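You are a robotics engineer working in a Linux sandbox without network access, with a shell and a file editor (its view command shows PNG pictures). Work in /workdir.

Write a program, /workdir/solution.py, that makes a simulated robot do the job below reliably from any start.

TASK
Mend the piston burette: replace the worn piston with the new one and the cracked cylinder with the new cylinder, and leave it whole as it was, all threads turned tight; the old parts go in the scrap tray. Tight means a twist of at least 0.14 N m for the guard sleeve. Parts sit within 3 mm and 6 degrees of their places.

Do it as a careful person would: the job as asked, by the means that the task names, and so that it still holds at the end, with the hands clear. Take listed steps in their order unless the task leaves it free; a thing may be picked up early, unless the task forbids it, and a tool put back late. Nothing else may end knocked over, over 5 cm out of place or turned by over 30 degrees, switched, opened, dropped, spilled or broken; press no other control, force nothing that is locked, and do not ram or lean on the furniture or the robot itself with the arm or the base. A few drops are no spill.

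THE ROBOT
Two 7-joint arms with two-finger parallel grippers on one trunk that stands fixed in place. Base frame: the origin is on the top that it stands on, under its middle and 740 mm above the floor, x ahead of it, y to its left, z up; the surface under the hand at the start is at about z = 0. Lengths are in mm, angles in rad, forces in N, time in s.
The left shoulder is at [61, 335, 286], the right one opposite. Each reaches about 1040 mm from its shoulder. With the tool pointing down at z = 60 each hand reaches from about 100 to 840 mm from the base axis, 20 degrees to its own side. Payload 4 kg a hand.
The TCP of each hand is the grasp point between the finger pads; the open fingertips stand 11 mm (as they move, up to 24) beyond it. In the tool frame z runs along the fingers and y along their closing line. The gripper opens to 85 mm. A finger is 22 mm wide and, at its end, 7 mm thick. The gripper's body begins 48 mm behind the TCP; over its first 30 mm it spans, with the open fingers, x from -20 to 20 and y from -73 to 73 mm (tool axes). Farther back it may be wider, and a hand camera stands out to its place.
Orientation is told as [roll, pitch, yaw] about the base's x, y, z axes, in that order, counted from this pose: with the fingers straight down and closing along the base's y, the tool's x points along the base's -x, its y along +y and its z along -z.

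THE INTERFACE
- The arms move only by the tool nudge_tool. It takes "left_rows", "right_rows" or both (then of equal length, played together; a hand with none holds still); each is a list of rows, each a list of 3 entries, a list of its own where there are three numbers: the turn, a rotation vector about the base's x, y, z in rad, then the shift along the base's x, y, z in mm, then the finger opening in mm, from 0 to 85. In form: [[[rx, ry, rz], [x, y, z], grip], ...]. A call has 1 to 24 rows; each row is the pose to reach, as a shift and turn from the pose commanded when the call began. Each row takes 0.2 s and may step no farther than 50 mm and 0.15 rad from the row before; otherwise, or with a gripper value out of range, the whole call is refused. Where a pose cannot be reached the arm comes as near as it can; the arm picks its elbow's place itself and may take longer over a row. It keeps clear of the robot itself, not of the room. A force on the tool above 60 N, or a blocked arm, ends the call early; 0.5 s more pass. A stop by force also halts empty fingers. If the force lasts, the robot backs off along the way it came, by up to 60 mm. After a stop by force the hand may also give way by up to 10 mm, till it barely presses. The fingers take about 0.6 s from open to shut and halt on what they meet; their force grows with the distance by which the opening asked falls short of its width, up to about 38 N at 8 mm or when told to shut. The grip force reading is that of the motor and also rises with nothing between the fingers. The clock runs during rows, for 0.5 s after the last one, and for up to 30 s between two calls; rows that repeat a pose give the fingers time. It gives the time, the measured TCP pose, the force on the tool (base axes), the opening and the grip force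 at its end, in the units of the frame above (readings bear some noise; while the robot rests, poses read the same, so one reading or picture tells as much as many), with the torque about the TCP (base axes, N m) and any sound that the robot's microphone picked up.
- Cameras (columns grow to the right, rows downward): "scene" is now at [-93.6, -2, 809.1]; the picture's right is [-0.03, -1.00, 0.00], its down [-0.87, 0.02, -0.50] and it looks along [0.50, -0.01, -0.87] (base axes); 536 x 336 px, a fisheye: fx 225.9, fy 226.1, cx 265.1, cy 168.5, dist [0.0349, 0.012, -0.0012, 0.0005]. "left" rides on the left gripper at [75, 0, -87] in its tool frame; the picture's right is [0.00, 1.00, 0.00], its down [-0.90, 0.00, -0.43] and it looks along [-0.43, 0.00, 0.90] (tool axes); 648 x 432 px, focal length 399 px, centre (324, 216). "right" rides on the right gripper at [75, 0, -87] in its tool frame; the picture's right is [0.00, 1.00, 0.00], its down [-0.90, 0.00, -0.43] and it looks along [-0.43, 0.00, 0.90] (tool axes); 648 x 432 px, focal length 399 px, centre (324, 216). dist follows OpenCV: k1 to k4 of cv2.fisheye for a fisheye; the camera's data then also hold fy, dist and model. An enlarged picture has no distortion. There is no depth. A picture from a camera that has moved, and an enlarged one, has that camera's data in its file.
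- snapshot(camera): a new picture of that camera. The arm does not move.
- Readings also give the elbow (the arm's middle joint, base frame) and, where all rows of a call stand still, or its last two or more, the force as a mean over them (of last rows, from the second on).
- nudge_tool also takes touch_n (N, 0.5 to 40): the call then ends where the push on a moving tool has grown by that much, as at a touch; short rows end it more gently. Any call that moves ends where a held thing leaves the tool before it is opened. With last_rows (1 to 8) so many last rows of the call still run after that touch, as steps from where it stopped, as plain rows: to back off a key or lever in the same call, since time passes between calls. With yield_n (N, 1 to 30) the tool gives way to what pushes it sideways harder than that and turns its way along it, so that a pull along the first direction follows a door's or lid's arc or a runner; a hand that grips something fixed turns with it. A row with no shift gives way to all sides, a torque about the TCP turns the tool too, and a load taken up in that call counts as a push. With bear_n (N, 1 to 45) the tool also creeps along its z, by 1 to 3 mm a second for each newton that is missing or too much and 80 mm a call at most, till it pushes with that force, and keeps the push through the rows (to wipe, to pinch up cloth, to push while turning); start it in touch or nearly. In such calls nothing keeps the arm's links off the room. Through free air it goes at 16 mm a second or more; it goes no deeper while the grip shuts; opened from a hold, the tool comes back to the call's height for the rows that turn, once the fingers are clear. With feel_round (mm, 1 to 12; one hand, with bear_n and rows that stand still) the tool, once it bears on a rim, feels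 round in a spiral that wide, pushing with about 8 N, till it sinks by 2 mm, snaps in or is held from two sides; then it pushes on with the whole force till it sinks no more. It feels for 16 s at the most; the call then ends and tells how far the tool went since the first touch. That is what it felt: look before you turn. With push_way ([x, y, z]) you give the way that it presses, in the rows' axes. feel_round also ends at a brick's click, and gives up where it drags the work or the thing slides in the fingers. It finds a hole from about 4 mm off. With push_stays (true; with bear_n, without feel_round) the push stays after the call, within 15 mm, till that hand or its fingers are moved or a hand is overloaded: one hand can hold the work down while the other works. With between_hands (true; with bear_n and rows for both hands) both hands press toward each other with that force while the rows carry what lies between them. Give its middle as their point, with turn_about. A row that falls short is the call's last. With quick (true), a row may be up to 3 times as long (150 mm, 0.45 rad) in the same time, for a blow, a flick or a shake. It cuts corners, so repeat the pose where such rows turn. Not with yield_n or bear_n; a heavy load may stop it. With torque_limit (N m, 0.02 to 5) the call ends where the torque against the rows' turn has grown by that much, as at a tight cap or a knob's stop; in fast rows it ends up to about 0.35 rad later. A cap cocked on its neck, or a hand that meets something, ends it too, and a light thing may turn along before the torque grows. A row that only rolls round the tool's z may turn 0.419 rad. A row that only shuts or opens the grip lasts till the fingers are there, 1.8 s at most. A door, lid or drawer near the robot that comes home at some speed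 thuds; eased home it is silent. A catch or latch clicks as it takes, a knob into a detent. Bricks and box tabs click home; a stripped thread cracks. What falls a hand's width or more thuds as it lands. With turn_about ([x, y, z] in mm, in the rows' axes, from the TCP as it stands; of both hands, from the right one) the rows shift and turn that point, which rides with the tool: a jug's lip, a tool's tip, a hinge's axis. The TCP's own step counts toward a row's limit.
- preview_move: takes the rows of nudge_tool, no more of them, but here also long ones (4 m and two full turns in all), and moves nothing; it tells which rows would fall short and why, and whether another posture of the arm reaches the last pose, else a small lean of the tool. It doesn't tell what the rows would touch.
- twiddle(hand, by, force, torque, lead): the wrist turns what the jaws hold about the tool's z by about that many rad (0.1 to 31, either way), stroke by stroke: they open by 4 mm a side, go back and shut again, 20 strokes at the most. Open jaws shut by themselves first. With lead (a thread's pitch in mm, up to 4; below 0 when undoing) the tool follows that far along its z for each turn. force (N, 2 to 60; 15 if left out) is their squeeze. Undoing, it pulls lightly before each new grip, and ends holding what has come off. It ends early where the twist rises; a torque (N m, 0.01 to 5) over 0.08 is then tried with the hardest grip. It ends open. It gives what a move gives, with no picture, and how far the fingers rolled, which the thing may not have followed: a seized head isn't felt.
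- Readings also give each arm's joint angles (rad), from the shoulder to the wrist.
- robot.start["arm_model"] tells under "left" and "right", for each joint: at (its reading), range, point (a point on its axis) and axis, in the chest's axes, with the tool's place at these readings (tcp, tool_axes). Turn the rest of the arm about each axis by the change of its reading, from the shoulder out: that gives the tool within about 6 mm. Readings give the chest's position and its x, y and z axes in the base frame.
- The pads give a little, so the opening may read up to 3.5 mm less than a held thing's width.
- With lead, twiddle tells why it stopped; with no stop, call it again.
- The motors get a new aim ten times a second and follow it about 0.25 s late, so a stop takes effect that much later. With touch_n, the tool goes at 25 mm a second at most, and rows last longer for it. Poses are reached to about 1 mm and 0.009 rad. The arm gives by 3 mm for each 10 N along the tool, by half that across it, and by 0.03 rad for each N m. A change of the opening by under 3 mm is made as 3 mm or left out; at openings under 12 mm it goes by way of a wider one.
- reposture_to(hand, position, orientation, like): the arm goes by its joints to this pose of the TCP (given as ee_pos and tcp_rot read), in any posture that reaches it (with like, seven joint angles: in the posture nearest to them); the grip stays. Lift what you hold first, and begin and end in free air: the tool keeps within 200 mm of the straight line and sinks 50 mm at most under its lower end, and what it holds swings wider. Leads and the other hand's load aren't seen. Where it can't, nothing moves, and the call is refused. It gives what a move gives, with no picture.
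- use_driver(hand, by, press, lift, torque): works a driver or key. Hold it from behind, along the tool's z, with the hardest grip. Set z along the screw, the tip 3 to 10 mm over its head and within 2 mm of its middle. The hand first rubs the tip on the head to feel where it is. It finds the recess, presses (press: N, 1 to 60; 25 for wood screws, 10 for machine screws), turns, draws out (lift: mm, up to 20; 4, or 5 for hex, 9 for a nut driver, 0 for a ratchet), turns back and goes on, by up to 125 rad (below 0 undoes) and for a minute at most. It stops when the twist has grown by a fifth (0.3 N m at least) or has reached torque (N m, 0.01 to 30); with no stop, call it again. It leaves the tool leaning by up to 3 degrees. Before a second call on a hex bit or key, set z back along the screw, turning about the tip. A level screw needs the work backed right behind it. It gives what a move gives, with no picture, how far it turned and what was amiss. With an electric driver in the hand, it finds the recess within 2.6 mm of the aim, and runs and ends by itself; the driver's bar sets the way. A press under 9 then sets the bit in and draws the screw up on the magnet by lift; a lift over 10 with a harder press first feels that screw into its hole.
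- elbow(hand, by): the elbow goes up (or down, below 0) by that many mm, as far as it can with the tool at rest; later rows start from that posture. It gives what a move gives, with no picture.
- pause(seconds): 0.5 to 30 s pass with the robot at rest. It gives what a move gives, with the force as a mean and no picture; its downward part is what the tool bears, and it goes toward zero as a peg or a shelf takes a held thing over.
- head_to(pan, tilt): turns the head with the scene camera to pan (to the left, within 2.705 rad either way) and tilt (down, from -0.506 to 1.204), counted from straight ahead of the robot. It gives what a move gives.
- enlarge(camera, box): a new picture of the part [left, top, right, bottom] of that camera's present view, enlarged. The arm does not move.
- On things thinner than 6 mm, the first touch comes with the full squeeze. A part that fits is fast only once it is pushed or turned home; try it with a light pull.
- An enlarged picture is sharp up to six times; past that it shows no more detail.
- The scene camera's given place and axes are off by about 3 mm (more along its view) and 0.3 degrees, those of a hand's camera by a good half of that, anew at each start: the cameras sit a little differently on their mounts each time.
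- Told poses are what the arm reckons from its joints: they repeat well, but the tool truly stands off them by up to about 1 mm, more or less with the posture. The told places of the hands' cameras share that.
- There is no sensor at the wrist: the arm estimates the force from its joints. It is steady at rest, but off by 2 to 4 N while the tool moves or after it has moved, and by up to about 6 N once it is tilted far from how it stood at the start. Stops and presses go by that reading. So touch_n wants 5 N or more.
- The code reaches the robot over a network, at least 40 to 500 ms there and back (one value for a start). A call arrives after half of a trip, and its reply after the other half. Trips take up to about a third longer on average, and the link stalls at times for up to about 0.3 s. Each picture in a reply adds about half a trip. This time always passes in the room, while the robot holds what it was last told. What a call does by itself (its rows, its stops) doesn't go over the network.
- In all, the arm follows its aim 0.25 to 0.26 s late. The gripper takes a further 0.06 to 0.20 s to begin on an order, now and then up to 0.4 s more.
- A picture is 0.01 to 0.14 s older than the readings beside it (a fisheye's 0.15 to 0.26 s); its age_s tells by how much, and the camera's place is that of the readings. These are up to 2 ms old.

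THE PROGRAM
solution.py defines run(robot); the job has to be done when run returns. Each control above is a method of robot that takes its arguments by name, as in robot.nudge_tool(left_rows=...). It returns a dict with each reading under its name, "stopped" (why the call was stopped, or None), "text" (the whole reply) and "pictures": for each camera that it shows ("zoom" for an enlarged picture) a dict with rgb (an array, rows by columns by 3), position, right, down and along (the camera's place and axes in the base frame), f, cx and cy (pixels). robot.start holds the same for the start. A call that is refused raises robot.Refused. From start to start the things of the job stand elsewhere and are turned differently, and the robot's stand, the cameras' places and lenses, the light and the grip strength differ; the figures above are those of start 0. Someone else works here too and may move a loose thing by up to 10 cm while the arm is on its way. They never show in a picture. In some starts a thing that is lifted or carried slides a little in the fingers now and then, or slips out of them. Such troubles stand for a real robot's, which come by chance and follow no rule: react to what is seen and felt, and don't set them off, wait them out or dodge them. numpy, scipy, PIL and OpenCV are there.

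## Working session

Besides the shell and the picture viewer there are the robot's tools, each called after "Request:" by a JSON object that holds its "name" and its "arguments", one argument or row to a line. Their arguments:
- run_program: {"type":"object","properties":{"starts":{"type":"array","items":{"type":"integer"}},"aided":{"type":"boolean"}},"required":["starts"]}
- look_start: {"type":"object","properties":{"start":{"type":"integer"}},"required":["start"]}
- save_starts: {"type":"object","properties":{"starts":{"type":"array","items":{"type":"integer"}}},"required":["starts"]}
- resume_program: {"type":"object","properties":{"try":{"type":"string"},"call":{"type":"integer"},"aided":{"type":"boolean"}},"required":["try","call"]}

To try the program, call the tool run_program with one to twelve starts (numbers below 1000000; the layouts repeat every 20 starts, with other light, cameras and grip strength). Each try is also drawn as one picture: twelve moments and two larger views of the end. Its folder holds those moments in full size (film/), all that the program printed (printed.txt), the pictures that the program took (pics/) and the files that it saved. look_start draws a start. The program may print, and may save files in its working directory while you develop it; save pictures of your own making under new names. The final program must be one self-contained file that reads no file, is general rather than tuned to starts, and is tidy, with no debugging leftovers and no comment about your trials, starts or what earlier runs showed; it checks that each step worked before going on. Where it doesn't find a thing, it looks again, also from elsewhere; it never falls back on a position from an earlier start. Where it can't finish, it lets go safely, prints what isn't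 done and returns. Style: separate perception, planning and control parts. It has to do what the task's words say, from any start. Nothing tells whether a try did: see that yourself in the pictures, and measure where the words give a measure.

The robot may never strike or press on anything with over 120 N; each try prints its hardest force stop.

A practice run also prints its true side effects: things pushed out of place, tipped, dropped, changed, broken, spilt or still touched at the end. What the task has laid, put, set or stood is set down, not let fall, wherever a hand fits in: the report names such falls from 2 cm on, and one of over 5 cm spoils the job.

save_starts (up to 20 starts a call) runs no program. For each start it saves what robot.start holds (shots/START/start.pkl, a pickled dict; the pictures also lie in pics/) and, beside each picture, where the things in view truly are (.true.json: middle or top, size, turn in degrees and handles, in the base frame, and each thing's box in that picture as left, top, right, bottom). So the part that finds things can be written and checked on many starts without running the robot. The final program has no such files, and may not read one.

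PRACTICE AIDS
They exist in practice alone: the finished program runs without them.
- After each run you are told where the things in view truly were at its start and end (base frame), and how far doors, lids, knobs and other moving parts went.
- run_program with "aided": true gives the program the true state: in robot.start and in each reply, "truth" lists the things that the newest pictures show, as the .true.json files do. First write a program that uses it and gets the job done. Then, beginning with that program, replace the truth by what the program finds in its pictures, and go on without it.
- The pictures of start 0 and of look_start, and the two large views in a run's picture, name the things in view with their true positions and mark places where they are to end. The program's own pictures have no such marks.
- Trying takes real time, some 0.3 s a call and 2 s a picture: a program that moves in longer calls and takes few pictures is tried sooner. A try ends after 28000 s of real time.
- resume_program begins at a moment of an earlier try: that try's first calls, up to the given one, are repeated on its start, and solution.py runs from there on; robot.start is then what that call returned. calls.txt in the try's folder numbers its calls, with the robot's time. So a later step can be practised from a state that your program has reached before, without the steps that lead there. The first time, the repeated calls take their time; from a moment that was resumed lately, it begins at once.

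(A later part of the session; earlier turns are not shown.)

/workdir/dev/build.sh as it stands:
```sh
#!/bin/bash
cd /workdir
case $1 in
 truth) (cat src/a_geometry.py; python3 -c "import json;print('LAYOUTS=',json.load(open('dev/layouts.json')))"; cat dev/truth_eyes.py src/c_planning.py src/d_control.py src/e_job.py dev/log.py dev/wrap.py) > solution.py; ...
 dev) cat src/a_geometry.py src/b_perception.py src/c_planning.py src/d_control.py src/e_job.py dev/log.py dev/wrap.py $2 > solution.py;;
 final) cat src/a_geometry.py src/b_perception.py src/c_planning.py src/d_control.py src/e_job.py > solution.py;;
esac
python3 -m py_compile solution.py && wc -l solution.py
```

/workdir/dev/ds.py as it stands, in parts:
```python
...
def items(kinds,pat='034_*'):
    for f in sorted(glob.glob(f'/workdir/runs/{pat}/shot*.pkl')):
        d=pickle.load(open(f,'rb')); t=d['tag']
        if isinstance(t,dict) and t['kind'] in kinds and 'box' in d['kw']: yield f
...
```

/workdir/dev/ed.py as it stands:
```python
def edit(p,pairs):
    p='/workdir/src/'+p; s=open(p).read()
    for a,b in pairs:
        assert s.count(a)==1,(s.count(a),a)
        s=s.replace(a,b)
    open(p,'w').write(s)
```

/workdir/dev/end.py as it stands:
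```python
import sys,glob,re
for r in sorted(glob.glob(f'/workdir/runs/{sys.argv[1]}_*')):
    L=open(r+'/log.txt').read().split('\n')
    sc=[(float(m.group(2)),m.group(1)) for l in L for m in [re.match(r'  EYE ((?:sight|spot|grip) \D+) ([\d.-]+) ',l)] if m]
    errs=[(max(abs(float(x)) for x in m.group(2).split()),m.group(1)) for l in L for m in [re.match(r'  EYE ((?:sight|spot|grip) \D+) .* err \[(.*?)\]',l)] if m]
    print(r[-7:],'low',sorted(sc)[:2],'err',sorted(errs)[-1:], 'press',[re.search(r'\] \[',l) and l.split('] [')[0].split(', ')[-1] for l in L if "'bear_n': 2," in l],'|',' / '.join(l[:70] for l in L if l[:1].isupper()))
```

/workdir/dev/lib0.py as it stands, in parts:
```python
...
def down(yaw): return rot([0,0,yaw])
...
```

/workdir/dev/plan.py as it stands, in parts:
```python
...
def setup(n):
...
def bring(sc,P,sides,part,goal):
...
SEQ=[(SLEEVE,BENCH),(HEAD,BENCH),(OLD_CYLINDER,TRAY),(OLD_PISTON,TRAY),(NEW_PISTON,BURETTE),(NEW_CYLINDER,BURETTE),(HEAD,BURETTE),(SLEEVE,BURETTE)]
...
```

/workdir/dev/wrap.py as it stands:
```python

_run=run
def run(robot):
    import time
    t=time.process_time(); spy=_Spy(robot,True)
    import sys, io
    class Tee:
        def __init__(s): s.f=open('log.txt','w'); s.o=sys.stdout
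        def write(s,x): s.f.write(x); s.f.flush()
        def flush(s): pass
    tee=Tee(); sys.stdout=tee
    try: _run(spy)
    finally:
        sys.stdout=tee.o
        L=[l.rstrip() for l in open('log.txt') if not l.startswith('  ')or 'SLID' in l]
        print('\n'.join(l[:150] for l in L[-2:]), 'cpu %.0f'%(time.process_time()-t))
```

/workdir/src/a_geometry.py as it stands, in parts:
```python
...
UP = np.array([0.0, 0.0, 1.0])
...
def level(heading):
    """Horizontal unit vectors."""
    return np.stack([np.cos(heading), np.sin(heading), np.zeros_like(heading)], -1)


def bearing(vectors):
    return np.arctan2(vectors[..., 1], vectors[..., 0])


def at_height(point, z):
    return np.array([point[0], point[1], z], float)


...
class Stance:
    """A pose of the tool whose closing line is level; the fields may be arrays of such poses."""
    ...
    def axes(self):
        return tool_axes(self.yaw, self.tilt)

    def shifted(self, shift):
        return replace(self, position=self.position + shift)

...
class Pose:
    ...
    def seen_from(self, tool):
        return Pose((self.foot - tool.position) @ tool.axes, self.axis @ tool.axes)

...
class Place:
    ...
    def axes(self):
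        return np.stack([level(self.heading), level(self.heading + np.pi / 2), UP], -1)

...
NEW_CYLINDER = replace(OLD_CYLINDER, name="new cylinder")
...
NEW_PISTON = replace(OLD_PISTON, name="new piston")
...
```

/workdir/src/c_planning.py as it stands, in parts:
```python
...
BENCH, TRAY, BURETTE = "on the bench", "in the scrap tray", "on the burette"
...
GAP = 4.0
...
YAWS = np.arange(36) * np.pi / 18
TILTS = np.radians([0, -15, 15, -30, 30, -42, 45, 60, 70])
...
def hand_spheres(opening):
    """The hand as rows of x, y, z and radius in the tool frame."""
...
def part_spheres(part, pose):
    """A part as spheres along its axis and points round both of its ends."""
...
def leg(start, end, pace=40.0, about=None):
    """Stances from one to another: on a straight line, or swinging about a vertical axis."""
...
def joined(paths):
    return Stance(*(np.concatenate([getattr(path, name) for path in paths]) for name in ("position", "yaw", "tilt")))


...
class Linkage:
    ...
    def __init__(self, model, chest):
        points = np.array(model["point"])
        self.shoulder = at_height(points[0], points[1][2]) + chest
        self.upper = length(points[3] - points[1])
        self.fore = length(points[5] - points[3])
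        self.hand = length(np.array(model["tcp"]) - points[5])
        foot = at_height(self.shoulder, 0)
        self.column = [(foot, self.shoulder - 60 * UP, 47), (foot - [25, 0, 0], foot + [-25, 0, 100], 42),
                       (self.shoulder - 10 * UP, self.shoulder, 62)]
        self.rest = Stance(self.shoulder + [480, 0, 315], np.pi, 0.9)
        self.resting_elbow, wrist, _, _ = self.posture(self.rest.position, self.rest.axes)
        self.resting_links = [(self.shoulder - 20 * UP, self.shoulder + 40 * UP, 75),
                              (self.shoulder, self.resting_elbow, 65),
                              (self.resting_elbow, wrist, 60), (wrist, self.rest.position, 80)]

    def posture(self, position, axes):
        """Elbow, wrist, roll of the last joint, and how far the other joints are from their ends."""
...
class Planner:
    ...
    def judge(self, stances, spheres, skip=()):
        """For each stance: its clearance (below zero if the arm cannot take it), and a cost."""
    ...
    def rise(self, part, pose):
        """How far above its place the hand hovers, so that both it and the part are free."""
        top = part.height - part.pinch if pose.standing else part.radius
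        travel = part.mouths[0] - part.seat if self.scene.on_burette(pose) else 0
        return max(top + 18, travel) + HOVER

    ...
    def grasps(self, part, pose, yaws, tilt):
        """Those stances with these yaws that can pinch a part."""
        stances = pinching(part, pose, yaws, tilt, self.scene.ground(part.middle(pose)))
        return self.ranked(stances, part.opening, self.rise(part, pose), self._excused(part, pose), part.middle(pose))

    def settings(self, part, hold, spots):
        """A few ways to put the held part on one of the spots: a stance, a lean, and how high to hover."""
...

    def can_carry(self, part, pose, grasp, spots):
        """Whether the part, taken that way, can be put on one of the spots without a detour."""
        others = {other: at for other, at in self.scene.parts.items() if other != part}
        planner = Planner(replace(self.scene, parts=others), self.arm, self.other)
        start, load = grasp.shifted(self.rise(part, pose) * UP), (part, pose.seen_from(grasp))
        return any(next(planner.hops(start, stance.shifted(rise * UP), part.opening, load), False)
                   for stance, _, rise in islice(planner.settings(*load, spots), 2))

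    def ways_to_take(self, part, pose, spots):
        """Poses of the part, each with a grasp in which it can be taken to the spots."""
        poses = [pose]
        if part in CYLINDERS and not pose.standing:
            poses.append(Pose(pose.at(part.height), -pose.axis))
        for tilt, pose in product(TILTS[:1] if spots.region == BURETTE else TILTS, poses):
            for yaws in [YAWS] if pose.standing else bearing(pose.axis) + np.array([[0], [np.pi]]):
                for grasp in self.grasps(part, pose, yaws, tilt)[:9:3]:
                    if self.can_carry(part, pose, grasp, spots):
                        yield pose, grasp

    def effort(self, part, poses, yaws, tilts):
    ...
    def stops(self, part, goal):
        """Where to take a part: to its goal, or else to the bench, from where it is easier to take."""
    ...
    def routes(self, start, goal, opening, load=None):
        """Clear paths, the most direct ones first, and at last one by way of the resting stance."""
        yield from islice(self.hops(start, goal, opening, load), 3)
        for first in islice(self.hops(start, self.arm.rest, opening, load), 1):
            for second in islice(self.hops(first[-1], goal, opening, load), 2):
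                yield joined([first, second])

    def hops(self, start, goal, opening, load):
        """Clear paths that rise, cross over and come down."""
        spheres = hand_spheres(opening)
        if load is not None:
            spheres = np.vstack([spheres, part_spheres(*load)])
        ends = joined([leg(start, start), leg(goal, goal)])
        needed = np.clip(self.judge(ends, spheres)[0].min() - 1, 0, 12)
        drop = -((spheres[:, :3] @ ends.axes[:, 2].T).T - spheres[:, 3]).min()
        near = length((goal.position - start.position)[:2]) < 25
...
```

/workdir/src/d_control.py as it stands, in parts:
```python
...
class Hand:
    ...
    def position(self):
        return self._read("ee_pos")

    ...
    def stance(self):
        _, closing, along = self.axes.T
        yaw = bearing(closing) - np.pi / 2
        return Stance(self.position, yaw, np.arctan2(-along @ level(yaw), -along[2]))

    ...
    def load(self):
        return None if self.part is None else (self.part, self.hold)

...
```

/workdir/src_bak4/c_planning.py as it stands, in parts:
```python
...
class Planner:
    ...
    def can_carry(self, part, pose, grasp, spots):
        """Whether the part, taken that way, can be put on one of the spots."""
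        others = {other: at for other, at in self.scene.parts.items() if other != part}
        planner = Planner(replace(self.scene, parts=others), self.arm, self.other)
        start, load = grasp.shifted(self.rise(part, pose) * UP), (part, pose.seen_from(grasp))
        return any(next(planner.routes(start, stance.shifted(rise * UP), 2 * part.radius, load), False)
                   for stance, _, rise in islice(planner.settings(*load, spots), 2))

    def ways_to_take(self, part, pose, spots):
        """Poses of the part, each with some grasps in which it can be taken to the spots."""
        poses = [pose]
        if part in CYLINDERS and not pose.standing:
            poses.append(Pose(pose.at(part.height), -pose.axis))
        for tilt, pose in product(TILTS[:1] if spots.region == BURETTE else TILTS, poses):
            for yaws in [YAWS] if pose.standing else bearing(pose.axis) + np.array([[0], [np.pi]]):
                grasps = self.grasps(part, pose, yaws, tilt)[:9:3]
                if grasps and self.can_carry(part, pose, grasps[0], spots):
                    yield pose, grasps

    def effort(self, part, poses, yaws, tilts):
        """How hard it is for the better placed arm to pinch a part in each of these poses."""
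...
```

```bash
cd /workdir/dev; grep -n "planner.hops" ../src/c_planning.py; cat > plan13.py <<'E'
from plan import *
for n,part,k in ((10,NEW_CYLINDER,5),(13,NEW_PISTON,4)):
    sc,P,sides=setup(n)
    for p,g in SEQ[:k]: bring(sc,P,sides,p,g)
    pose=sc.parts[part]; print(n,sides,sc.burette.centre,pose.foot,{p.name[:9]:q.foot[:2].round().tolist() for p,q in sc.parts.items()})
    for i,spots in enumerate(P[sides[0]].stops(part,BURETTE)):
      for s in sides[:1 if spots.region==BURETTE else 2]:
        pl=P[s]; sc.parts[part]=pose
        for t in TILTS[:1 if spots.region==BURETTE else 9]:
            G=pl.grasps(part,pose,YAWS,t)[:9:3]
            for g in G:
                hold=pose.seen_from(g); h=g.shifted(pl.rise(part,pose)*UP); del sc.parts[part]; o=[]
                for st,l,r in pl.settings(part,hold,spots):
                    pa=[next(pl.hops(h,st.shifted(r*UP),op,(part,hold)),None) for op in (2*part.radius,part.opening)]; o.append((st.position[:2].round().astype(int).tolist(),round(float(st.yaw),1),[q and round(q.position[:,2].max()) for q in pa]))
                sc.parts[part]=pose
                print(' ',i,s,round(np.degrees(t)),round(float(g.yaw),1),o)
E
python3 plan13.py | cut -c1-220
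```

```text
225:        return any(next(planner.hops(start, stance.shifted(rise * UP), part.opening, load), False)
10 ['right', 'left'] [158. 150.   0.] [ 29. 247.   0.] {'new cylin': [29.0, 247.0], 'guard sle': [278.0, 50.0], 'valve hea': [278.0, 170.0], 'cracked c': [168.0, -74.0], 'worn pist': [168.0, -136.0], 'new pisto': [158.0,
  1 right -30 2.1 [([241, 266], 2.3, [None, None]), ([300, -66], 4.2, [None, None]), ([300, -65], 4.4, [None, None]), ([301, -74], 2.3, [None, None])]
  1 right 70 3.3 []
  1 left -42 0.9 [([241, 264], 2.1, [None, None]), ([242, 265], 2.3, [None, None]), ([296, -76], 1.2, [None, None]), ([220, 264], 1.9, [None, None])]
  1 left -42 0.5 [([241, 264], 2.1, [None, None]), ([242, 265], 2.3, [None, None]), ([296, -76], 1.2, [None, None]), ([220, 264], 1.9, [None, None])]
  2 right -30 2.1 [([320, -85], 4.4, [None, None]), ([322, -93], 2.4, [None, None]), ([321, -94], 2.3, [None, None]), ([314, -87], 5.6, [None, None])]
  2 right 70 3.3 []
  2 left -42 0.9 [([241, 264], 2.1, [None, None]), ([242, 265], 2.3, [None, None]), ([238, 263], 1.6, [None, None]), ([311, -91], 0.2, [None, None])]
  2 left -42 0.5 [([241, 264], 2.1, [None, None]), ([242, 265], 2.3, [None, None]), ([238, 263], 1.6, [None, None]), ([311, -91], 0.2, [None, None])]
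13 ['right', 'left'] [158. 200.   0.] [  4. 403.   0.] {'new pisto': [4.0, 403.0], 'new cylin': [246.0, 268.0], 'guard sle': [278.0, 80.0], 'valve hea': [278.0, 180.0], 'cracked c': [168.0, -24.0], 'worn pist': [168.0, -
  1 left -42 5.2 [([282, -5], 2.3, [None, None]), ([280, -6], 1.9, [None, None]), ([278, -7], 1.6, [None, None]), ([337, 13], 1.4, [None, None])]
  1 left -42 4.9 [([282, -5], 2.3, [None, None]), ([280, -6], 1.9, [None, None]), ([278, -7], 1.6, [None, None]), ([337, 13], 1.4, [None, None])]
  1 left -42 5.8 [([282, -5], 2.3, [None, None]), ([280, -6], 1.9, [None, None]), ([278, -7], 1.6, [None, None]), ([337, 13], 1.4, [None, None])]
  2 left -42 5.2 [([315, -86], 1.0, [None, None]), ([316, -46], 1.2, [None, None]), ([315, -46], 1.0, [None, None]), ([319, -47], 1.7, [None, None])]
  2 left -42 4.9 [([315, -86], 1.0, [None, None]), ([316, -46], 1.2, [None, None]), ([315, -46], 1.0, [None, None]), ([319, -47], 1.7, [None, None])]
  2 left -42 5.8 [([315, -86], 1.0, [None, None]), ([316, -46], 1.2, [None, None]), ([315, -46], 1.0, [None, None]), ([319, -47], 1.7, [None, None])]
```

```bash
cd /workdir/dev; cat > plan14.py <<'E'
from plan import *
for n,part,k in ((5,NEW_PISTON,4),(10,NEW_CYLINDER,5),(13,NEW_PISTON,4)):
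    sc,P,sides=setup(n)
    for p,g in SEQ[:k]: bring(sc,P,sides,p,g)
    pose=sc.parts[part]; print(n,sides)
    for i,spots in enumerate(P[sides[0]].stops(part,BURETTE)):
      if i==2 or (n==5 and i==1): break
      for s in sides[:1 if spots.region==BURETTE else 2]:
        pl=P[s]; sc.parts[part]=pose
        for t in TILTS[:1 if spots.region==BURETTE else 9]:
            for g in pl.grasps(part,pose,YAWS,t)[:9:3]:
                hold=pose.seen_from(g); h=g.shifted(pl.rise(part,pose)*UP); del sc.parts[part]; o=[]
                for st,l,r in islice(pl.settings(part,hold,spots),1):
                    goal=st.shifted(r*UP); sh=pl.arm.shoulder; out=level(bearing(h.position-sh)); back=-level(bearing(h.axes[:,2]))
                    V={'out':h.shifted(150*out),'back':h.shifted(150*back),'rest':pl.arm.rest,
                       'low':Stance(at_height(sh+400*out,h.position[2]),bearing(out)+np.pi,0.),
                       'ahead':Stance(at_height(sh+[330,0,0],200),np.pi,0.),'ahead3':Stance(at_height(sh+[330,0,0],330),np.pi,0.3),}
                    for name,v in V.items():
                        a=next(pl.hops(h,v,2*part.radius,(part,hold)),None); b=a and next(pl.hops(a[-1],goal,2*part.radius,(part,hold)),None)
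                        o.append((name,a and round(a.position[:,2].max()),b and round(b.position[:,2].max())))
                sc.parts[part]=pose
                print(' ',i,s,round(np.degrees(t)),round(float(g.yaw),1),o)
E
python3 plan14.py | cut -c1-220
```

```text
5 ['right', 'left']
  0 right 0 4.9 [('out', None, None), ('back', 68, 130), ('rest', 601, 599), ('low', None, None), ('ahead', None, None), ('ahead3', None, None)]
  0 right 0 5.2 [('out', None, None), ('back', 68, 130), ('rest', 601, 599), ('low', None, None), ('ahead', None, None), ('ahead3', 330, 329)]
  0 right 0 4.5 [('out', None, None), ('back', None, None), ('rest', 601, 599), ('low', None, None), ('ahead', None, None), ('ahead3', None, None)]
10 ['right', 'left']
  1 right -30 2.1 [('out', None, None), ('back', 111, 164), ('rest', 601, 600), ('low', None, None), ('ahead', 200, 200), ('ahead3', 330, 329)]
  1 right 70 3.3 []
  1 left -42 0.9 [('out', None, None), ('back', 162, None), ('rest', None, None), ('low', None, None), ('ahead', None, None), ('ahead3', None, None)]
  1 left -42 0.5 [('out', 162, None), ('back', 162, 282), ('rest', None, None), ('low', None, None), ('ahead', None, None), ('ahead3', None, None)]
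13 ['right', 'left']
  1 left -42 5.2 [('out', 127, None), ('back', 127, None), ('rest', 601, 599), ('low', 132, None), ('ahead', None, None), ('ahead3', 330, 328)]
  1 left -42 4.9 [('out', 127, None), ('back', 127, None), ('rest', 601, 599), ('low', 132, None), ('ahead', None, None), ('ahead3', 330, 328)]
  1 left -42 5.8 [('out', 127, None), ('back', 127, None), ('rest', 601, 599), ('low', 132, None), ('ahead', None, None), ('ahead3', 330, 328)]
```

```bash
cd /workdir/dev; cat > /tmp/e3.py <<'E'
import sys; sys.path.insert(0,'/workdir/dev')
from ed import edit
edit('c_planning.py',[
(" on one of the spots without a detour."," on one of the spots."),
("planner.hops(start, stance.shifted(rise * UP), part.opening, load)","planner.routes(start, stance.shifted(rise * UP), 2 * part.radius, load)"),
('''        """Clear paths, the most direct ones first, and at last one by way of the resting stance."""
        yield from islice(self.hops(start, goal, opening, load), 3)
        for first in islice(self.hops(start, self.arm.rest, opening, load), 1):
            for second in islice(self.hops(first[-1], goal, opening, load), 2):
                yield joined([first, second])

    def hops(self, start, goal, opening, load):
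        """Clear paths that rise, cross over and come down."""
        spheres = hand_spheres(opening)
        if load is not None:
            spheres = np.vstack([spheres, part_spheres(*load)])
        ends = joined([leg(start, start), leg(goal, goal)])
        needed = np.clip(self.judge(ends, spheres)[0].min() - 1, 0, 12)
''','''        """Clear paths: the direct ones first, then ever higher detours by way of open room."""
        spheres = hand_spheres(opening)
        if load is not None:
            spheres = np.vstack([spheres, part_spheres(*load)])
        yield from islice(self._hops(start, goal, spheres), 3)
        elbow = self.arm.posture(start.position, start.axes)[0]
        for via in (start.shifted(150 * level(bearing(elbow - start.position))), self.arm.ready, self.arm.rest):
            if self.judge(leg(via, via), spheres)[0].min() > 3 * GAP:
                for first in islice(self._hops(start, via, spheres), 1):
                    for second in islice(self._hops(first[-1], goal, spheres), 2):
                        yield joined([first, second])

    def _hops(self, start, goal, spheres):
        """Clear paths that rise, cross over and come down."""
        ends = joined([leg(start, start), leg(goal, goal)])
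        needed = np.clip(self.judge(ends, spheres)[0].min() - 1, 0, 3 * GAP)
'''),
("        self.rest = Stance(self.shoulder + [480, 0, 315], np.pi, 0.9)\n",
 "        self.ready = Stance(self.shoulder + [330, 0, 45], np.pi, 0.3)\n        self.rest = Stance(self.shoulder + [480, 0, 315], np.pi, 0.9)\n"),
])
E
python3 /tmp/e3.py; time python3 plan12.py; timeout 500 python3 plan4.py 100 lying
```

```text
 0 l160/266/12   l150/181/8    l101/266/11   l100/334/15   l100/180/16   l100/277/24+l101/155/16 l154/164/8    l160/259/12  
 1 l160/294/13   l150/194/8    l101/266/11   l100/334/15   l100/300/14+l100/218/11 l100/194/9+l101/179/8 l154/178/8    l160/287/13  
 2 r160/365/16   r153/214/12   r101/267/11   r100/340/16   r100/239/28+r100/176/9 r101/203/9    r154/192/12   r160/357/16  
 3 r160/262/12   r153/185/18   r101/268/11   r100/335/15   r99/198/12    r100/385/20+r101/161/8 r154/160/10   r160/255/12  
 4 r160/291/13   r152/249/10   r101/258/24   r100/328/22   r100/362/16   r101/131/10   r154/231/10   r160/284/13  
 5 r160/300/14   r152/185/10   r101/268/11   r100/335/15   r582/1563/60  r101/137/12   r154/164/10   r160/292/14  
 6 r160/310/14   r151/222/9    r101/268/11   r100/335/15   r38/111/12+r100/174/12 r101/172/8    r154/205/9    r160/302/14  
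 7 l160/266/12   l152/238/10   l101/266/11   l100/334/15   l100/261/12   l100/315/14+l101/183/10 l154/219/10   l160/259/12  
 8 r160/275/13   r152/238/10   r101/266/11   r100/344/15   r100/148/8    r100/483/20+r101/196/9 r154/219/10   r160/267/13  
 9 r160/307/14   r153/312/12   r101/269/12   r100/344/15   r100/196/10   r101/201/9    r154/292/12   r160/299/14  
10 r160/266/12   r150/177/8    r101/266/11   r100/344/15   r100/160/9    r47/203/8+r101/171/8 r154/160/10   r160/259/12  
11 r160/282/13   r151/215/9    r101/266/11   r100/344/15   r100/230/12   r100/282/44+r101/179/8 r154/197/9    r160/275/13  
12 r160/289/13   r153/294/12   r101/269/12   r100/344/15   r100/259/12   r101/201/9    r154/273/12   r160/281/13  
13 r160/280/13   r149/173/7    r101/266/11   r100/343/15   l311/1095/49+r100/281/13 r101/138/7    r154/160/7    r160/272/13  
14 l160/266/12   l152/238/10   l101/266/11   l100/334/15   l100/175/18   l100/291/12+l101/153/10 l154/219/10   l160/259/12  
15 l160/294/13   l151/222/9    l101/266/11   l100/334/15   l100/217/20+l100/200/10 l101/95/12    l154/205/9    l160/287/13  
16 l160/294/13   l150/188/8    l101/266/11   l100/334/15   l100/214/14+l100/168/9 l101/240/11   l154/171/8    l160/287/13  
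17 r160/266/12   r151/207/9    r101/266/11   r100/344/15   r100/165/9    r100/391/24+r101/148/7 r154/188/9    r160/259/12  
18 l160/336/15   l150/194/8    l101/266/11   l100/334/15   l100/172/14   l100/266/12+l101/183/8 l154/178/10   l160/329/15  
19 r160/294/13   r152/235/10   r101/258/24   r100/328/22   r100/212/11   r101/125/12   r154/215/10   r160/287/13  
Counter({('lying', 'ok'): 91, ('lying', 'FAIL'): 9})
Counter({2: 37, 3: 25, 1: 13, 4: 10, 5: 4, 6: 2}) max t 56
('lying', 3, 'FAIL', 'valve head', [78.0, 240.0], ['FAIL'], -127, 45, 1)
('lying', 4, 'FAIL', 'worn piston', [589.0, -180.0], ['FAIL'], 18, 21, 1)
('lying', 18, 'FAIL', 'valve head', [63.0, -50.0], ['FAIL'], -166, 26, 1)
('lying', 4, 'FAIL', 'new piston', [53.0, 69.0], ['FAIL'], -82, 32, 1)
('lying', 6, 'FAIL', 'guard sleeve', [35.0, 211.0], ['FAIL'], 41, 75, 17)
('lying', 8, 'FAIL', 'worn piston', [74.0, -10.0], ['FAIL'], 71, 20, 1)
('lying', 17, 'FAIL', 'guard sleeve', [102.0, 226.0], ['FAIL'], 32, 54, 1)
('lying', 4, 'FAIL', 'new cylinder', [829.0, 66.0], ['FAIL'], -5, 37, 1)
('lying', 10, 'FAIL', 'new cylinder', [40.0, 66.0], ['FAIL'], 168, 22, 1)
real	0m31.651s
user	1m0.157s
sys	0m1.290s
```

```bash
cd /workdir/dev; cat > /tmp/e4.py <<'E'
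import sys; sys.path.insert(0,'/workdir/dev')
from ed import edit
edit('c_planning.py',[
('''    def can_carry(self, part, pose, grasp, spots):
        """Whether the part, taken that way, can be put on one of the spots."""''',
'''    def carrying_height(self, part, pose, grasp, spots):
        """How high the hand has to go to put the part, taken that way, on one of the spots; infinite if it cannot."""'''),
('''        return any(next(planner.routes(start, stance.shifted(rise * UP), 2 * part.radius, load), False)
                   for stance, _, rise in islice(planner.settings(*load, spots), 2))
''','''        paths = (path for stance, _, rise in islice(planner.settings(*load, spots), 2)
                 for path in planner.routes(start, stance.shifted(rise * UP), 2 * part.radius, load))
        return next((path.position[:, 2].max() for path in paths), np.inf)
'''),
('''                for grasp in self.grasps(part, pose, yaws, tilt)[:9:3]:
                    if self.can_carry(part, pose, grasp, spots):
                        yield pose, grasp
''','''                grasps = self.grasps(part, pose, yaws, tilt)[:9:3]
                heights = np.array([self.carrying_height(part, pose, grasp, spots) for grasp in grasps])
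                for number in np.argsort(heights + 20 * np.arange(len(grasps)))[:np.isfinite(heights).sum()]:
                    yield pose, grasps[number]
'''),
])
E
python3 /tmp/e4.py; time python3 plan12.py | cut -c1-120 | grep -E "^( 5|10|13|11| 2) "; timeout 500 python3 plan4.py 200 moved
```

```text
 2 r160/365/16   r153/214/12   r101/267/11   r100/340/16   r100/239/28+r100/176/9 r101/203/9    r154/192/12   r160/357/1
 5 r160/300/14   r152/185/10   r101/268/11   r100/335/15   r99/125/10    r101/137/12   r154/164/10   r160/292/14  
10 r160/266/12   r150/177/8    r101/266/11   r100/344/15   r100/160/9    r47/203/8+r101/171/8 r154/160/10   r160/259/12 
11 r160/282/13   r151/215/9    r101/266/11   r100/344/15   r100/230/12   r100/282/44+r101/179/8 r154/197/9    r160/275/1
13 r160/280/13   r149/173/7    r101/266/11   r100/343/15   l311/1095/49+r100/281/13 r101/138/7    r154/160/7    r160/272
Counter({('moved', 'ok'): 200})
Counter({1: 153, 2: 47}) max t 7
real	1m2.020s
user	1m49.935s
sys	0m2.487s
```

```bash
cd /workdir; cat dev/wrap.py | head -5; dev/build.sh dev dev/probe.py; awk 'length>120{print FILENAME": "FNR": "length}' src/*.py
```

```text
_run=run
def run(robot):
    import time
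    t=time.process_time(); spy=_Spy(robot,True)
1840 solution.py
```

Request:
{"name": "run_program", "arguments": {
  "starts": [80,81,82,83,84,85,86,87,88,89],
  "aided": true
}}

```text
start 80: the program ran to its end; ended at 557 s after 297 calls; force stops 0; side effects: none; picture: runs/043_start80/film.png
truly, at the start (base frame, mm): new cylinder middle [246.0, 267.0, 35.0], turned 38.0 degrees; guard sleeve middle [208.0, 0.0, 92.0], turned -90.0 degrees; scrap top [218.0, -250.0, 4.0], turned -90.0 degrees; burette leaflet middle [455.0, -45.0, 133.0], turned -90.0 degrees; scrap tray middle [218.0, -250.0, 14.0], turned -90.0 degrees
truly, at the end (base frame, mm): valve head middle [208.0, -1.0, 125.0], turned -101.0 degrees; guard sleeve middle [208.0, 0.0, 92.0], turned 148.0 degrees; cracked cylinder middle [218.0, -223.0, 39.0], turned -90.0 degrees; scrap top [218.0, -250.0, 4.0], turned -90.0 degrees
The burette is mended. cpu 33

start 81: the program ran to its end; ended at 569 s after 309 calls; force stops 0; side effects: none; picture: runs/043_start81/film.png
truly, at the start (base frame, mm): new piston middle [181.0, 200.0, 13.0], turned -121.0 degrees; new cylinder middle [282.0, 216.0, 35.0], turned -93.0 degrees; guard sleeve middle [308.0, 0.0, 92.0], turned -90.0 degrees; scrap top [318.0, -250.0, 4.0], turned -90.0 degrees; burette leaflet middle [570.0, 54.0, 133.0], turned -87.0 degrees; scrap tray middle [318.0, -250.0, 14.0], turned -90.0 degrees
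truly, at the end (base frame, mm): valve head middle [308.0, 0.0, 125.0], turned -89.0 degrees; guard sleeve middle [308.0, 0.0, 92.0], turned 155.0 degrees; cracked cylinder middle [316.0, -221.0, 39.0], turned -100.0 degrees; scrap top [318.0, -250.0, 4.0], turned -90.0 degrees
The burette is mended. cpu 38

start 82: the program ran to its end; ended at 580 s after 311 calls; force stops 0; side effects: none; picture: runs/043_start82/film.png
truly, at the start (base frame, mm): new cylinder middle [208.0, 219.0, 35.0], turned -1.0 degrees; guard sleeve middle [158.0, 50.0, 92.0], turned -90.0 degrees; scrap top [168.0, -200.0, 4.0], turned -90.0 degrees; burette leaflet middle [465.0, -87.0, 133.0], turned -71.0 degrees; scrap tray middle [168.0, -200.0, 14.0], turned -90.0 degrees
truly, at the end (base frame, mm): valve head middle [158.0, 50.0, 125.0], turned -90.0 degrees; guard sleeve middle [158.0, 50.0, 92.0], turned 137.0 degrees; cracked cylinder middle [165.0, -173.0, 39.0], turned -100.0 degrees; scrap top [168.0, -200.0, 4.0], turned -90.0 degrees
The burette is mended. cpu 38

start 83: the program ran to its end; ended at 592 s after 301 calls; force stops 0; side effects: none; picture: runs/043_start83/film.png
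truly, at the start (base frame, mm): new cylinder middle [17.0, 160.0, 35.0], turned -56.0 degrees; guard sleeve middle [208.0, 100.0, 92.0], turned -90.0 degrees; scrap top [218.0, -150.0, 4.0], turned -90.0 degrees; burette leaflet middle [424.0, -15.0, 133.0], turned -96.0 degrees; scrap tray middle [218.0, -150.0, 14.0], turned -90.0 degrees
truly, at the end (base frame, mm): valve head middle [208.0, 100.0, 125.0], turned 30.0 degrees; guard sleeve middle [208.0, 100.0, 92.0], turned 148.0 degrees; cracked cylinder middle [233.0, -113.0, 39.0], turned -80.0 degrees; scrap top [218.0, -150.0, 4.0], turned -90.0 degrees
The burette is mended. cpu 40

start 84: the program ran to its end; ended at 312 s after 136 calls; force stops 0; side effects: none; picture: runs/043_start84/film.png
truly, at the start (base frame, mm): new cylinder middle [567.0, 61.0, 35.0], turned -18.0 degrees; valve head middle [550.0, -42.0, 125.0], turned 0.0 degrees; guard sleeve middle [550.0, -42.0, 92.0], turned 0.0 degrees; scrap top [800.0, -32.0, 4.0], turned 0.0 degrees; burette leaflet middle [470.0, 262.0, 133.0], turned 2.0 degrees
truly, at the end (base frame, mm): new cylinder middle [567.0, 61.0, 35.0], turned -18.0 degrees; guard sleeve middle [590.0, -222.0, 45.0], turned -137.0 degrees; worn piston middle [590.0, 27.0, 13.0], turned -124.0 degrees; cracked cylinder middle [753.0, -51.0, 39.0], turned 100.0 degrees; scrap top [800.0, -32.0, 4.0], turned 0.0 degrees
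Trying again: the worn piston is not where it was.
Stopped: no hand can get at the worn piston. Not done: scrap the worn piston; fit the new piston; fit the new cylinder; put the valve head back; screw cpu 23

start 85: the program ran to its end; ended at 598 s after 284 calls; force stops 0; side effects: none; picture: runs/043_start85/film.png
truly, at the start (base frame, mm): new cylinder middle [304.0, 155.0, 35.0], turned -66.0 degrees; guard sleeve middle [208.0, 100.0, 92.0], turned -90.0 degrees; scrap top [218.0, -150.0, 4.0], turned -90.0 degrees; burette leaflet middle [462.0, 128.0, 133.0], turned -93.0 degrees; scrap tray middle [218.0, -150.0, 14.0], turned -90.0 degrees
truly, at the end (base frame, mm): new cylinder middle [208.0, 100.0, 80.0], turned -15.0 degrees; valve head middle [208.0, 100.0, 125.0], turned -90.0 degrees; guard sleeve middle [208.0, 100.0, 92.0], turned 150.0 degrees; cracked cylinder middle [232.0, -113.0, 39.0], turned -100.0 degrees; scrap top [218.0, -150.0, 4.0], turned -90.0 degrees
The burette is mended. cpu 36

start 86: the program ran to its end; ended at 595 s after 296 calls; force stops 0; side effects: none; picture: runs/043_start86/film.png
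truly, at the start (base frame, mm): new cylinder middle [353.0, 92.0, 35.0], turned -57.0 degrees; guard sleeve middle [208.0, 100.0, 92.0], turned -90.0 degrees; scrap top [218.0, -150.0, 4.0], turned -90.0 degrees; burette leaflet middle [523.0, 45.0, 133.0], turned -98.0 degrees; scrap tray middle [218.0, -150.0, 14.0], turned -90.0 degrees
truly, at the end (base frame, mm): new cylinder middle [208.0, 100.0, 80.0], turned -37.0 degrees; valve head middle [208.0, 100.0, 125.0], turned -98.0 degrees; guard sleeve middle [208.0, 100.0, 92.0], turned 151.0 degrees; cracked cylinder middle [232.0, -113.0, 39.0], turned -90.0 degrees; scrap top [218.0, -150.0, 4.0], turned -90.0 degrees
The burette is mended. cpu 35

start 87: the program ran to its end; ended at 624 s after 312 calls; force stops 0; side effects: none; picture: runs/043_start87/film.png
truly, at the start (base frame, mm): new piston middle [338.0, 169.0, 13.0], turned 166.0 degrees; new cylinder middle [190.0, 290.0, 35.0], turned -118.0 degrees; guard sleeve middle [208.0, 0.0, 92.0], turned -90.0 degrees; scrap top [218.0, -250.0, 4.0], turned -90.0 degrees; burette leaflet middle [508.0, 76.0, 133.0], turned -92.0 degrees; scrap tray middle [218.0, -250.0, 14.0], turned -90.0 degrees
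truly, at the end (base frame, mm): new piston middle [208.0, 0.0, 74.0], turned 124.0 degrees; valve head middle [208.0, 0.0, 125.0], turned -90.0 degrees; guard sleeve middle [208.0, 0.0, 92.0], turned 148.0 degrees; cracked cylinder middle [218.0, -224.0, 39.0], turned -90.0 degrees; scrap top [218.0, -250.0, 4.0], turned -90.0 degrees
The burette is mended. cpu 38

start 88: the program ran to its end; ended at 590 s after 327 calls; force stops 0; side effects: none; picture: runs/043_start88/film.png
truly, at the start (base frame, mm): new piston middle [302.0, 189.0, 13.0], turned -27.0 degrees; new cylinder middle [179.0, 335.0, 35.0], turned -125.0 degrees; guard sleeve middle [258.0, 100.0, 92.0], turned -90.0 degrees; scrap top [268.0, -150.0, 4.0], turned -90.0 degrees; burette leaflet middle [528.0, 134.0, 133.0], turned -79.0 degrees; scrap tray middle [268.0, -150.0, 14.0], turned -90.0 degrees
truly, at the end (base frame, mm): valve head middle [258.0, 101.0, 125.0], turned -90.0 degrees; guard sleeve middle [258.0, 100.0, 92.0], turned 157.0 degrees; cracked cylinder middle [265.0, -123.0, 39.0], turned -110.0 degrees; scrap top [268.0, -150.0, 4.0], turned -90.0 degrees
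The burette is mended. cpu 36

start 89: the program ran to its end; ended at 563 s after 277 calls; force stops 0; side effects: none; picture: runs/043_start89/film.png
truly, at the start (base frame, mm): new piston middle [166.0, 165.0, 13.0], turned -49.0 degrees; new cylinder middle [269.0, 224.0, 35.0], turned -170.0 degrees; guard sleeve middle [258.0, 50.0, 92.0], turned -90.0 degrees; scrap top [268.0, -200.0, 4.0], turned -90.0 degrees; burette leaflet middle [462.0, 133.0, 133.0], turned -86.0 degrees; scrap tray middle [268.0, -200.0, 14.0], turned -90.0 degrees
truly, at the end (base frame, mm): valve head middle [258.0, 51.0, 125.0], turned -69.0 degrees; guard sleeve middle [258.0, 50.0, 92.0], turned 149.0 degrees; cracked cylinder middle [281.0, -171.0, 39.0], turned -130.0 degrees; scrap top [268.0, -200.0, 4.0], turned -90.0 degrees
The burette is mended. cpu 31
```

```bash
cd /workdir; tail -32 runs/043_start84/log.txt | cut -c1-210; python3 dev/end.py 043 | cut -c1-260
```

```text
  #108 nudge r7 {'touch_n': 40} t254.0 [551.0, -40.9, 111.0] [-0.004, -0.26, -2.091] F[1.6, 3.2, -20.0] Mz0.08 w26.1 g43.6 j7 0.29 el[378, -178, 516]
  #109 nudge r5  t255.7 [551.4, -39.7, 165.3] [-0.002, -0.26, -2.091] F[-0.2, 0.3, 1.7] Mz0.16 w26.1 g44.2 j7 0.316 el[366, -180, 532]
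  #110 enlarge right
  EYE grip cracked cylinder 1.03 [549.4 -43.  133.3] [-0.   -0.01  1.  ] err [-0.6 -2.  -1.7] tilt 0 moved [-1.  -0.1  2.4] [-0. -0.  0.] 
  #112 nudge r23  t262.3 [749.2, -50.1, 117.8] [0.0, -0.265, -0.351] F[-1.2, -0.5, 1.8] Mz0.11 w26.1 g43.5 j7 2.101 el[427, -214, 456]
  #113 enlarge right
  EYE grip cracked cylinder 1.07 [751.6 -50.7  86.7] [ 0. -0.  1.] err [ 0.6 -0.7 -0.3] tilt 0 moved [ 1.2  0.3 -1.3] [ 0.  0. -0.] 
  #114 nudge r6 {'touch_n': 15} t265.6 [750.2, -50.6, 78.2] [0.0, -0.265, -0.345] F[-0.9, 0.9, 2.0] Mz0.01 w26.1 g43.6 j7 2.073 el[433, -215, 442]
  #115 nudge r13 {'touch_n': 8} t268.9 [751.1, -50.8, 68.9] [0.002, -0.267, -0.347] F[-2.0, 0.4, 8.5] Mz0.05 w26.1 g43.7 j7 2.066 el[435, -214, 438]
  #116 nudge r1  t269.8 [751.1, -50.8, 68.9] [0.0, -0.265, -0.346] F[-0.7, 1.1, 2.1] Mz0.03 w26.1 g43.7 j7 2.07 el[435, -214, 438]
  #117 nudge r2  t271.1 [751.1, -50.8, 68.9] [0.0, -0.265, -0.346] F[-1.2, 1.0, 1.8] Mz0.01 w42.1 g0.0 j7 2.07 el[435, -214, 438]
  #118 nudge r4  t272.6 [750.9, -50.5, 116.4] [0.002, -0.265, -0.346] F[-1.3, -0.2, 2.1] Mz0.02 w42.1 g0.0 j7 2.112 el[427, -213, 455]
  #119 enlarge right
  EYE sight cracked cylinder 0.99 [752.9 -51.6  39. ] [0. 0. 1.] err [-0.1 -0.6  0. ] tilt 0 [0.99, 1.02]
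  #121 nudge r24  t281.2 [553.7, -45.2, 127.6] [-0.002, -0.347, -1.473] F[0.1, 1.0, 2.0] Mz0.07 w35.9 g0.0 j7 0.778 el[350, -157, 537]
  #122 nudge r24  t286.8 [554.6, -46.4, 128.2] [0.002, -0.522, 2.44] F[-1.4, 2.0, 2.9] Mz0.04 w35.9 g0.0 j7 -0.941 el[403, -253, 517]
  #123 enlarge right
  EYE sight worn piston 0.14 NONE truth None [0.14, 0.14]
Trying again: the worn piston is not where it was.
  #125 nudge r9  t290.1 [569.5, -155.2, 181.0] [-0.002, -0.735, 1.745] F[0.1, 1.0, 1.3] Mz0.05 w35.9 g0.1 j7 -1.051 el[347, -376, 590]
  #126 nudge r2  t291.8 [569.7, -155.0, 181.2] [-0.004, -0.733, 1.747] F[0.3, 0.9, 1.3] Mz0.06 w84.6 g0.0 j7 -1.051 el[347, -376, 590]
  #127 enlarge right
  EYE spot worn piston -0.0 NONE truth None [-0.0]
  #129 nudge r24  t298.3 [540.4, -330.0, 601.4] [0.007, 0.897, -3.14] F[2.3, 1.4, 0.6] Mz-0.09 w84.6 g0.2 j7 -0.033 el[-2, -343, 702]
  #130 enlarge scene
  EYE glimpse worn piston 0.19 [588.8  24.6  13. ] [0. 0. 1.] err [-1.2 -2.4  0. ] tilt 0 all [0.94, 0.53] 
  #132 nudge r21  t305.1 [588.4, 24.8, 184.4] [0.001, 0.002, -2.269] F[0.4, 1.6, 1.6] Mz-0.04 w85.0 g0.1 j7 0.244 el[341, -163, 550]
  #133 enlarge right
  #134 enlarge right
  EYE spot worn piston 0.93 [591.   26.4  13. ] [0. 0. 1.] err [ 1.  -0.6  0. ] tilt 0 [1.14, 0.93]
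Stopped: no hand can get at the worn piston. Not done: scrap the worn piston; fit the new piston; fit the new cylinder; put the valve head back; screw the guard sleeve on tight; take the hands away.
  #136 nudge r21  t312.2 [539.9, -330.2, 600.1] [-0.004, 0.902, 3.142] F[1.5, 0.6, 1.5] Mz0.02 w84.6 g0.1 j7 -0.012 el[-4, -341, 702]
start80 low [(0.64, 'grip new cylinder'), (0.67, 'sight new cylinder')] err [(2.7, 'sight valve head')] press ['112.7', '140.1'] | The burette is mended.
start81 low [(0.64, 'grip new piston'), (0.64, 'grip new piston')] err [(2.0, 'grip cracked cylinder')] press ['113.4', '139.9'] | The burette is mended.
start82 low [(0.66, 'grip new piston'), (0.66, 'spot new cylinder')] err [(1.5, 'sight cracked cylinder')] press ['114.4', '139.4'] | The burette is mended.
start83 low [(0.62, 'grip new cylinder'), (0.7, 'sight new cylinder')] err [(2.1, 'sight guard sleeve')] press ['113.2', '139.6'] | The burette is mended.
start84 low [(-0.0, 'spot worn piston'), (0.14, 'sight worn piston')] err [(2.0, 'grip cracked cylinder')] press [] | Trying again: the worn piston is not where it was. / Stopped: no hand can get at the worn piston. Not done: scrap the worn 
start85 low [(0.71, 'grip new piston'), (0.71, 'spot new cylinder')] err [(2.3, 'sight new cylinder')] press ['117.7', '139.6'] | The burette is mended.
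start86 low [(0.69, 'spot new cylinder'), (0.77, 'grip new piston')] err [(2.2, 'sight cracked cylinder')] press ['113.1', '139.6'] | The burette is mended.
start87 low [(0.21, 'spot new piston'), (0.51, 'grip new cylinder')] err [(2.3, 'grip new cylinder')] press ['112.8', '139.6'] | The burette is mended.
start88 low [(0.59, 'sight new cylinder'), (0.71, 'grip new cylinder')] err [(2.5, 'spot new cylinder')] press ['117.7', '139.2'] | The burette is mended.
start89 low [(0.67, 'grip new cylinder'), (0.67, 'grip new cylinder')] err [(2.5, 'grip guard sleeve')] press ['117.1', '140.1'] | The burette is mended.
```

View /workdir/runs/043_start84/film.png

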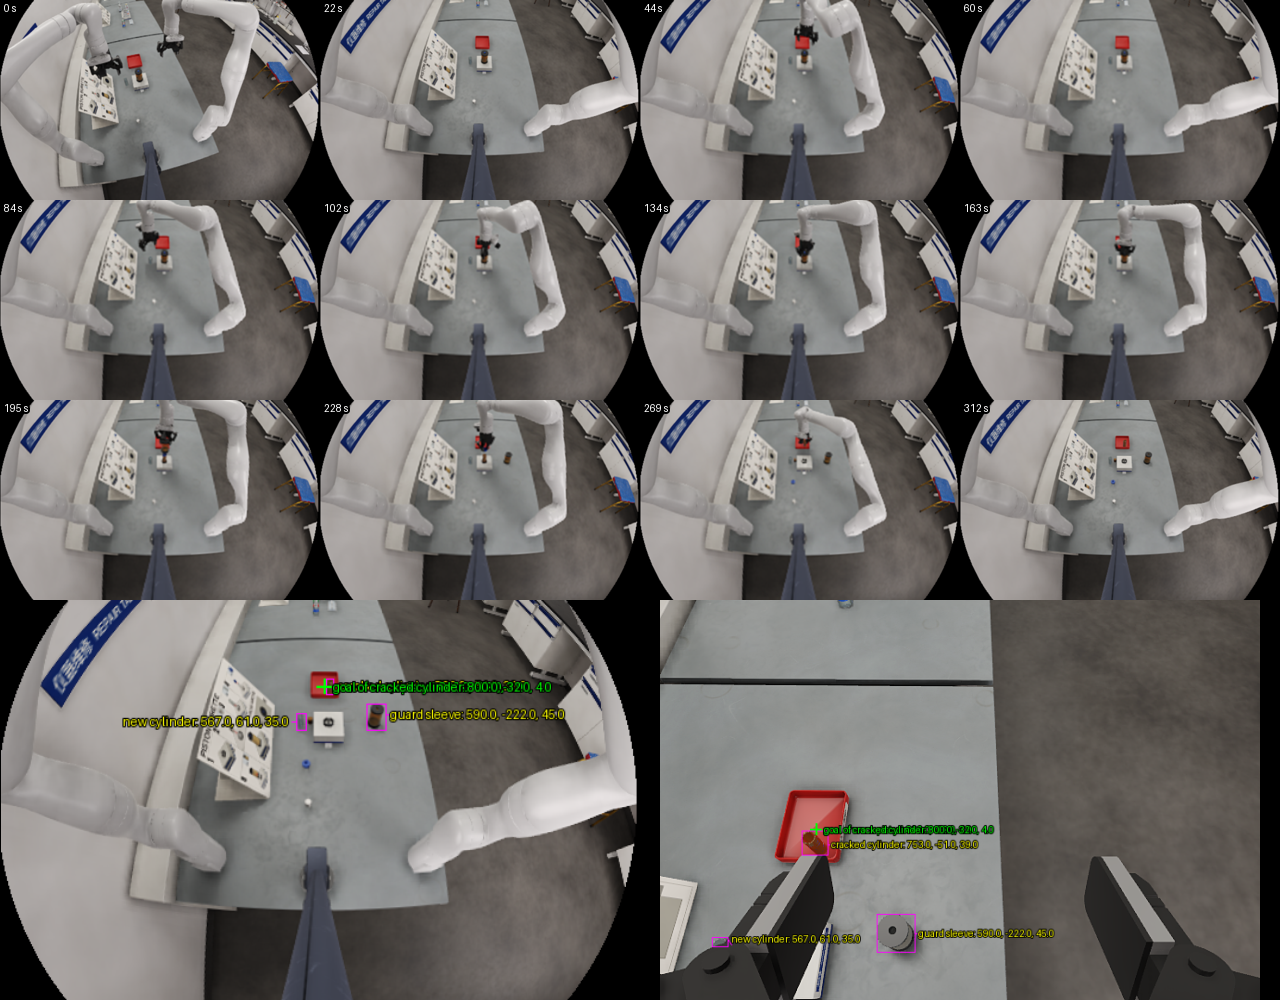

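```bash
cd /workdir; python3 - <<'E'
import pickle,glob,cv2,numpy as np
ims=[]
for s in sorted(glob.glob('runs/043_start84/shot*.pkl'))[-11:]:
    d=pickle.load(open(s,'rb')); t=[x for x in d['truth'] or [] if x['name']=='worn piston']
    print(s[-8:-4],d['kw'].get('camera'),d['tag'] and (d['tag']['kind'],d['tag']['part']),[(x['centre'],x['tilt'],x['yaw']) for x in t])
    if s[-8:-4] in('0110','0113','0123','0133'): ims.append(cv2.resize(cv2.imdecode(d['png'],1),(540,360)))
cv2.imwrite('/tmp/m.png',np.vstack([np.hstack(ims[:2]),np.hstack(ims[2:])]))
E
sed -n '/#10[0-8] /p' runs/043_start84/log.txt | cut -c1-170; grep -h "is not where it was" runs/*/log.txt | sort | uniq -c
```

```text
0096 right ('grip', 'valve head') []
0101 right ('sight', 'valve head') []
0104 right ('sight', 'cracked cylinder') []
0110 right ('grip', 'cracked cylinder') []
0113 right ('grip', 'cracked cylinder') []
0119 right ('sight', 'cracked cylinder') []
0123 right ('sight', 'worn piston') []
0127 right ('spot', 'worn piston') []
0130 scene ('glimpse', 'worn piston') [([590.0, 27.0, 13.0], 0, -124.0)]
0133 right ('spot', 'worn piston') [([590.0, 27.0, 13.0], 0, -124.0)]
0134 right ('spot', 'worn piston') [([590.0, 27.0, 13.0], 0, -124.0)]
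  #100 nudge r4  t241.2 [391.4, 37.9, 78.7] [-0.001, 0.005, -2.267] F[0.0, 1.8, 0.4] Mz0.03 w44.5 g0.0 j7 -0.225 el[291, -173, 600]
  #101 enlarge right
  #103 nudge r9  t245.3 [551.6, -40.3, 165.8] [-0.003, -0.262, -2.102] F[-0.9, -1.2, 2.1] Mz0.04 w41.3 g0.1 j7 0.305 el[368, -181, 531]
  #104 enlarge right
  #105 nudge r1  t246.7 [551.4, -40.1, 165.4] [-0.002, -0.264, -2.102] F[-1.6, -0.7, 1.4] Mz0.03 w41.3 g0.1 j7 0.304 el[368, -180, 531]
  #106 nudge r9 {'touch_n': 15} t249.9 [551.5, -40.6, 109.7] [-0.002, -0.265, -2.093] F[-2.3, 1.4, 1.5] Mz0.22 w41.3 g0.1 j7 0.288 el[379, -176, 513]
  #107 nudge r2  t251.9 [551.5, -40.5, 109.9] [-0.002, -0.264, -2.093] F[-2.6, 1.5, 1.5] Mz0.18 w26.1 g43.9 j7 0.288 el[379, -176, 513]
  #108 nudge r7 {'touch_n': 40} t254.0 [551.0, -40.9, 111.0] [-0.004, -0.26, -2.091] F[1.6, 3.2, -20.0] Mz0.08 w26.1 g43.6 j7 0.29 el[378, -178, 516]
      2 Trying again: the guard sleeve is not where it was.
     10 Trying again: the new cylinder is not where it was.
      6 Trying again: the valve head is not where it was.
      1 Trying again: the worn piston is not where it was.
```

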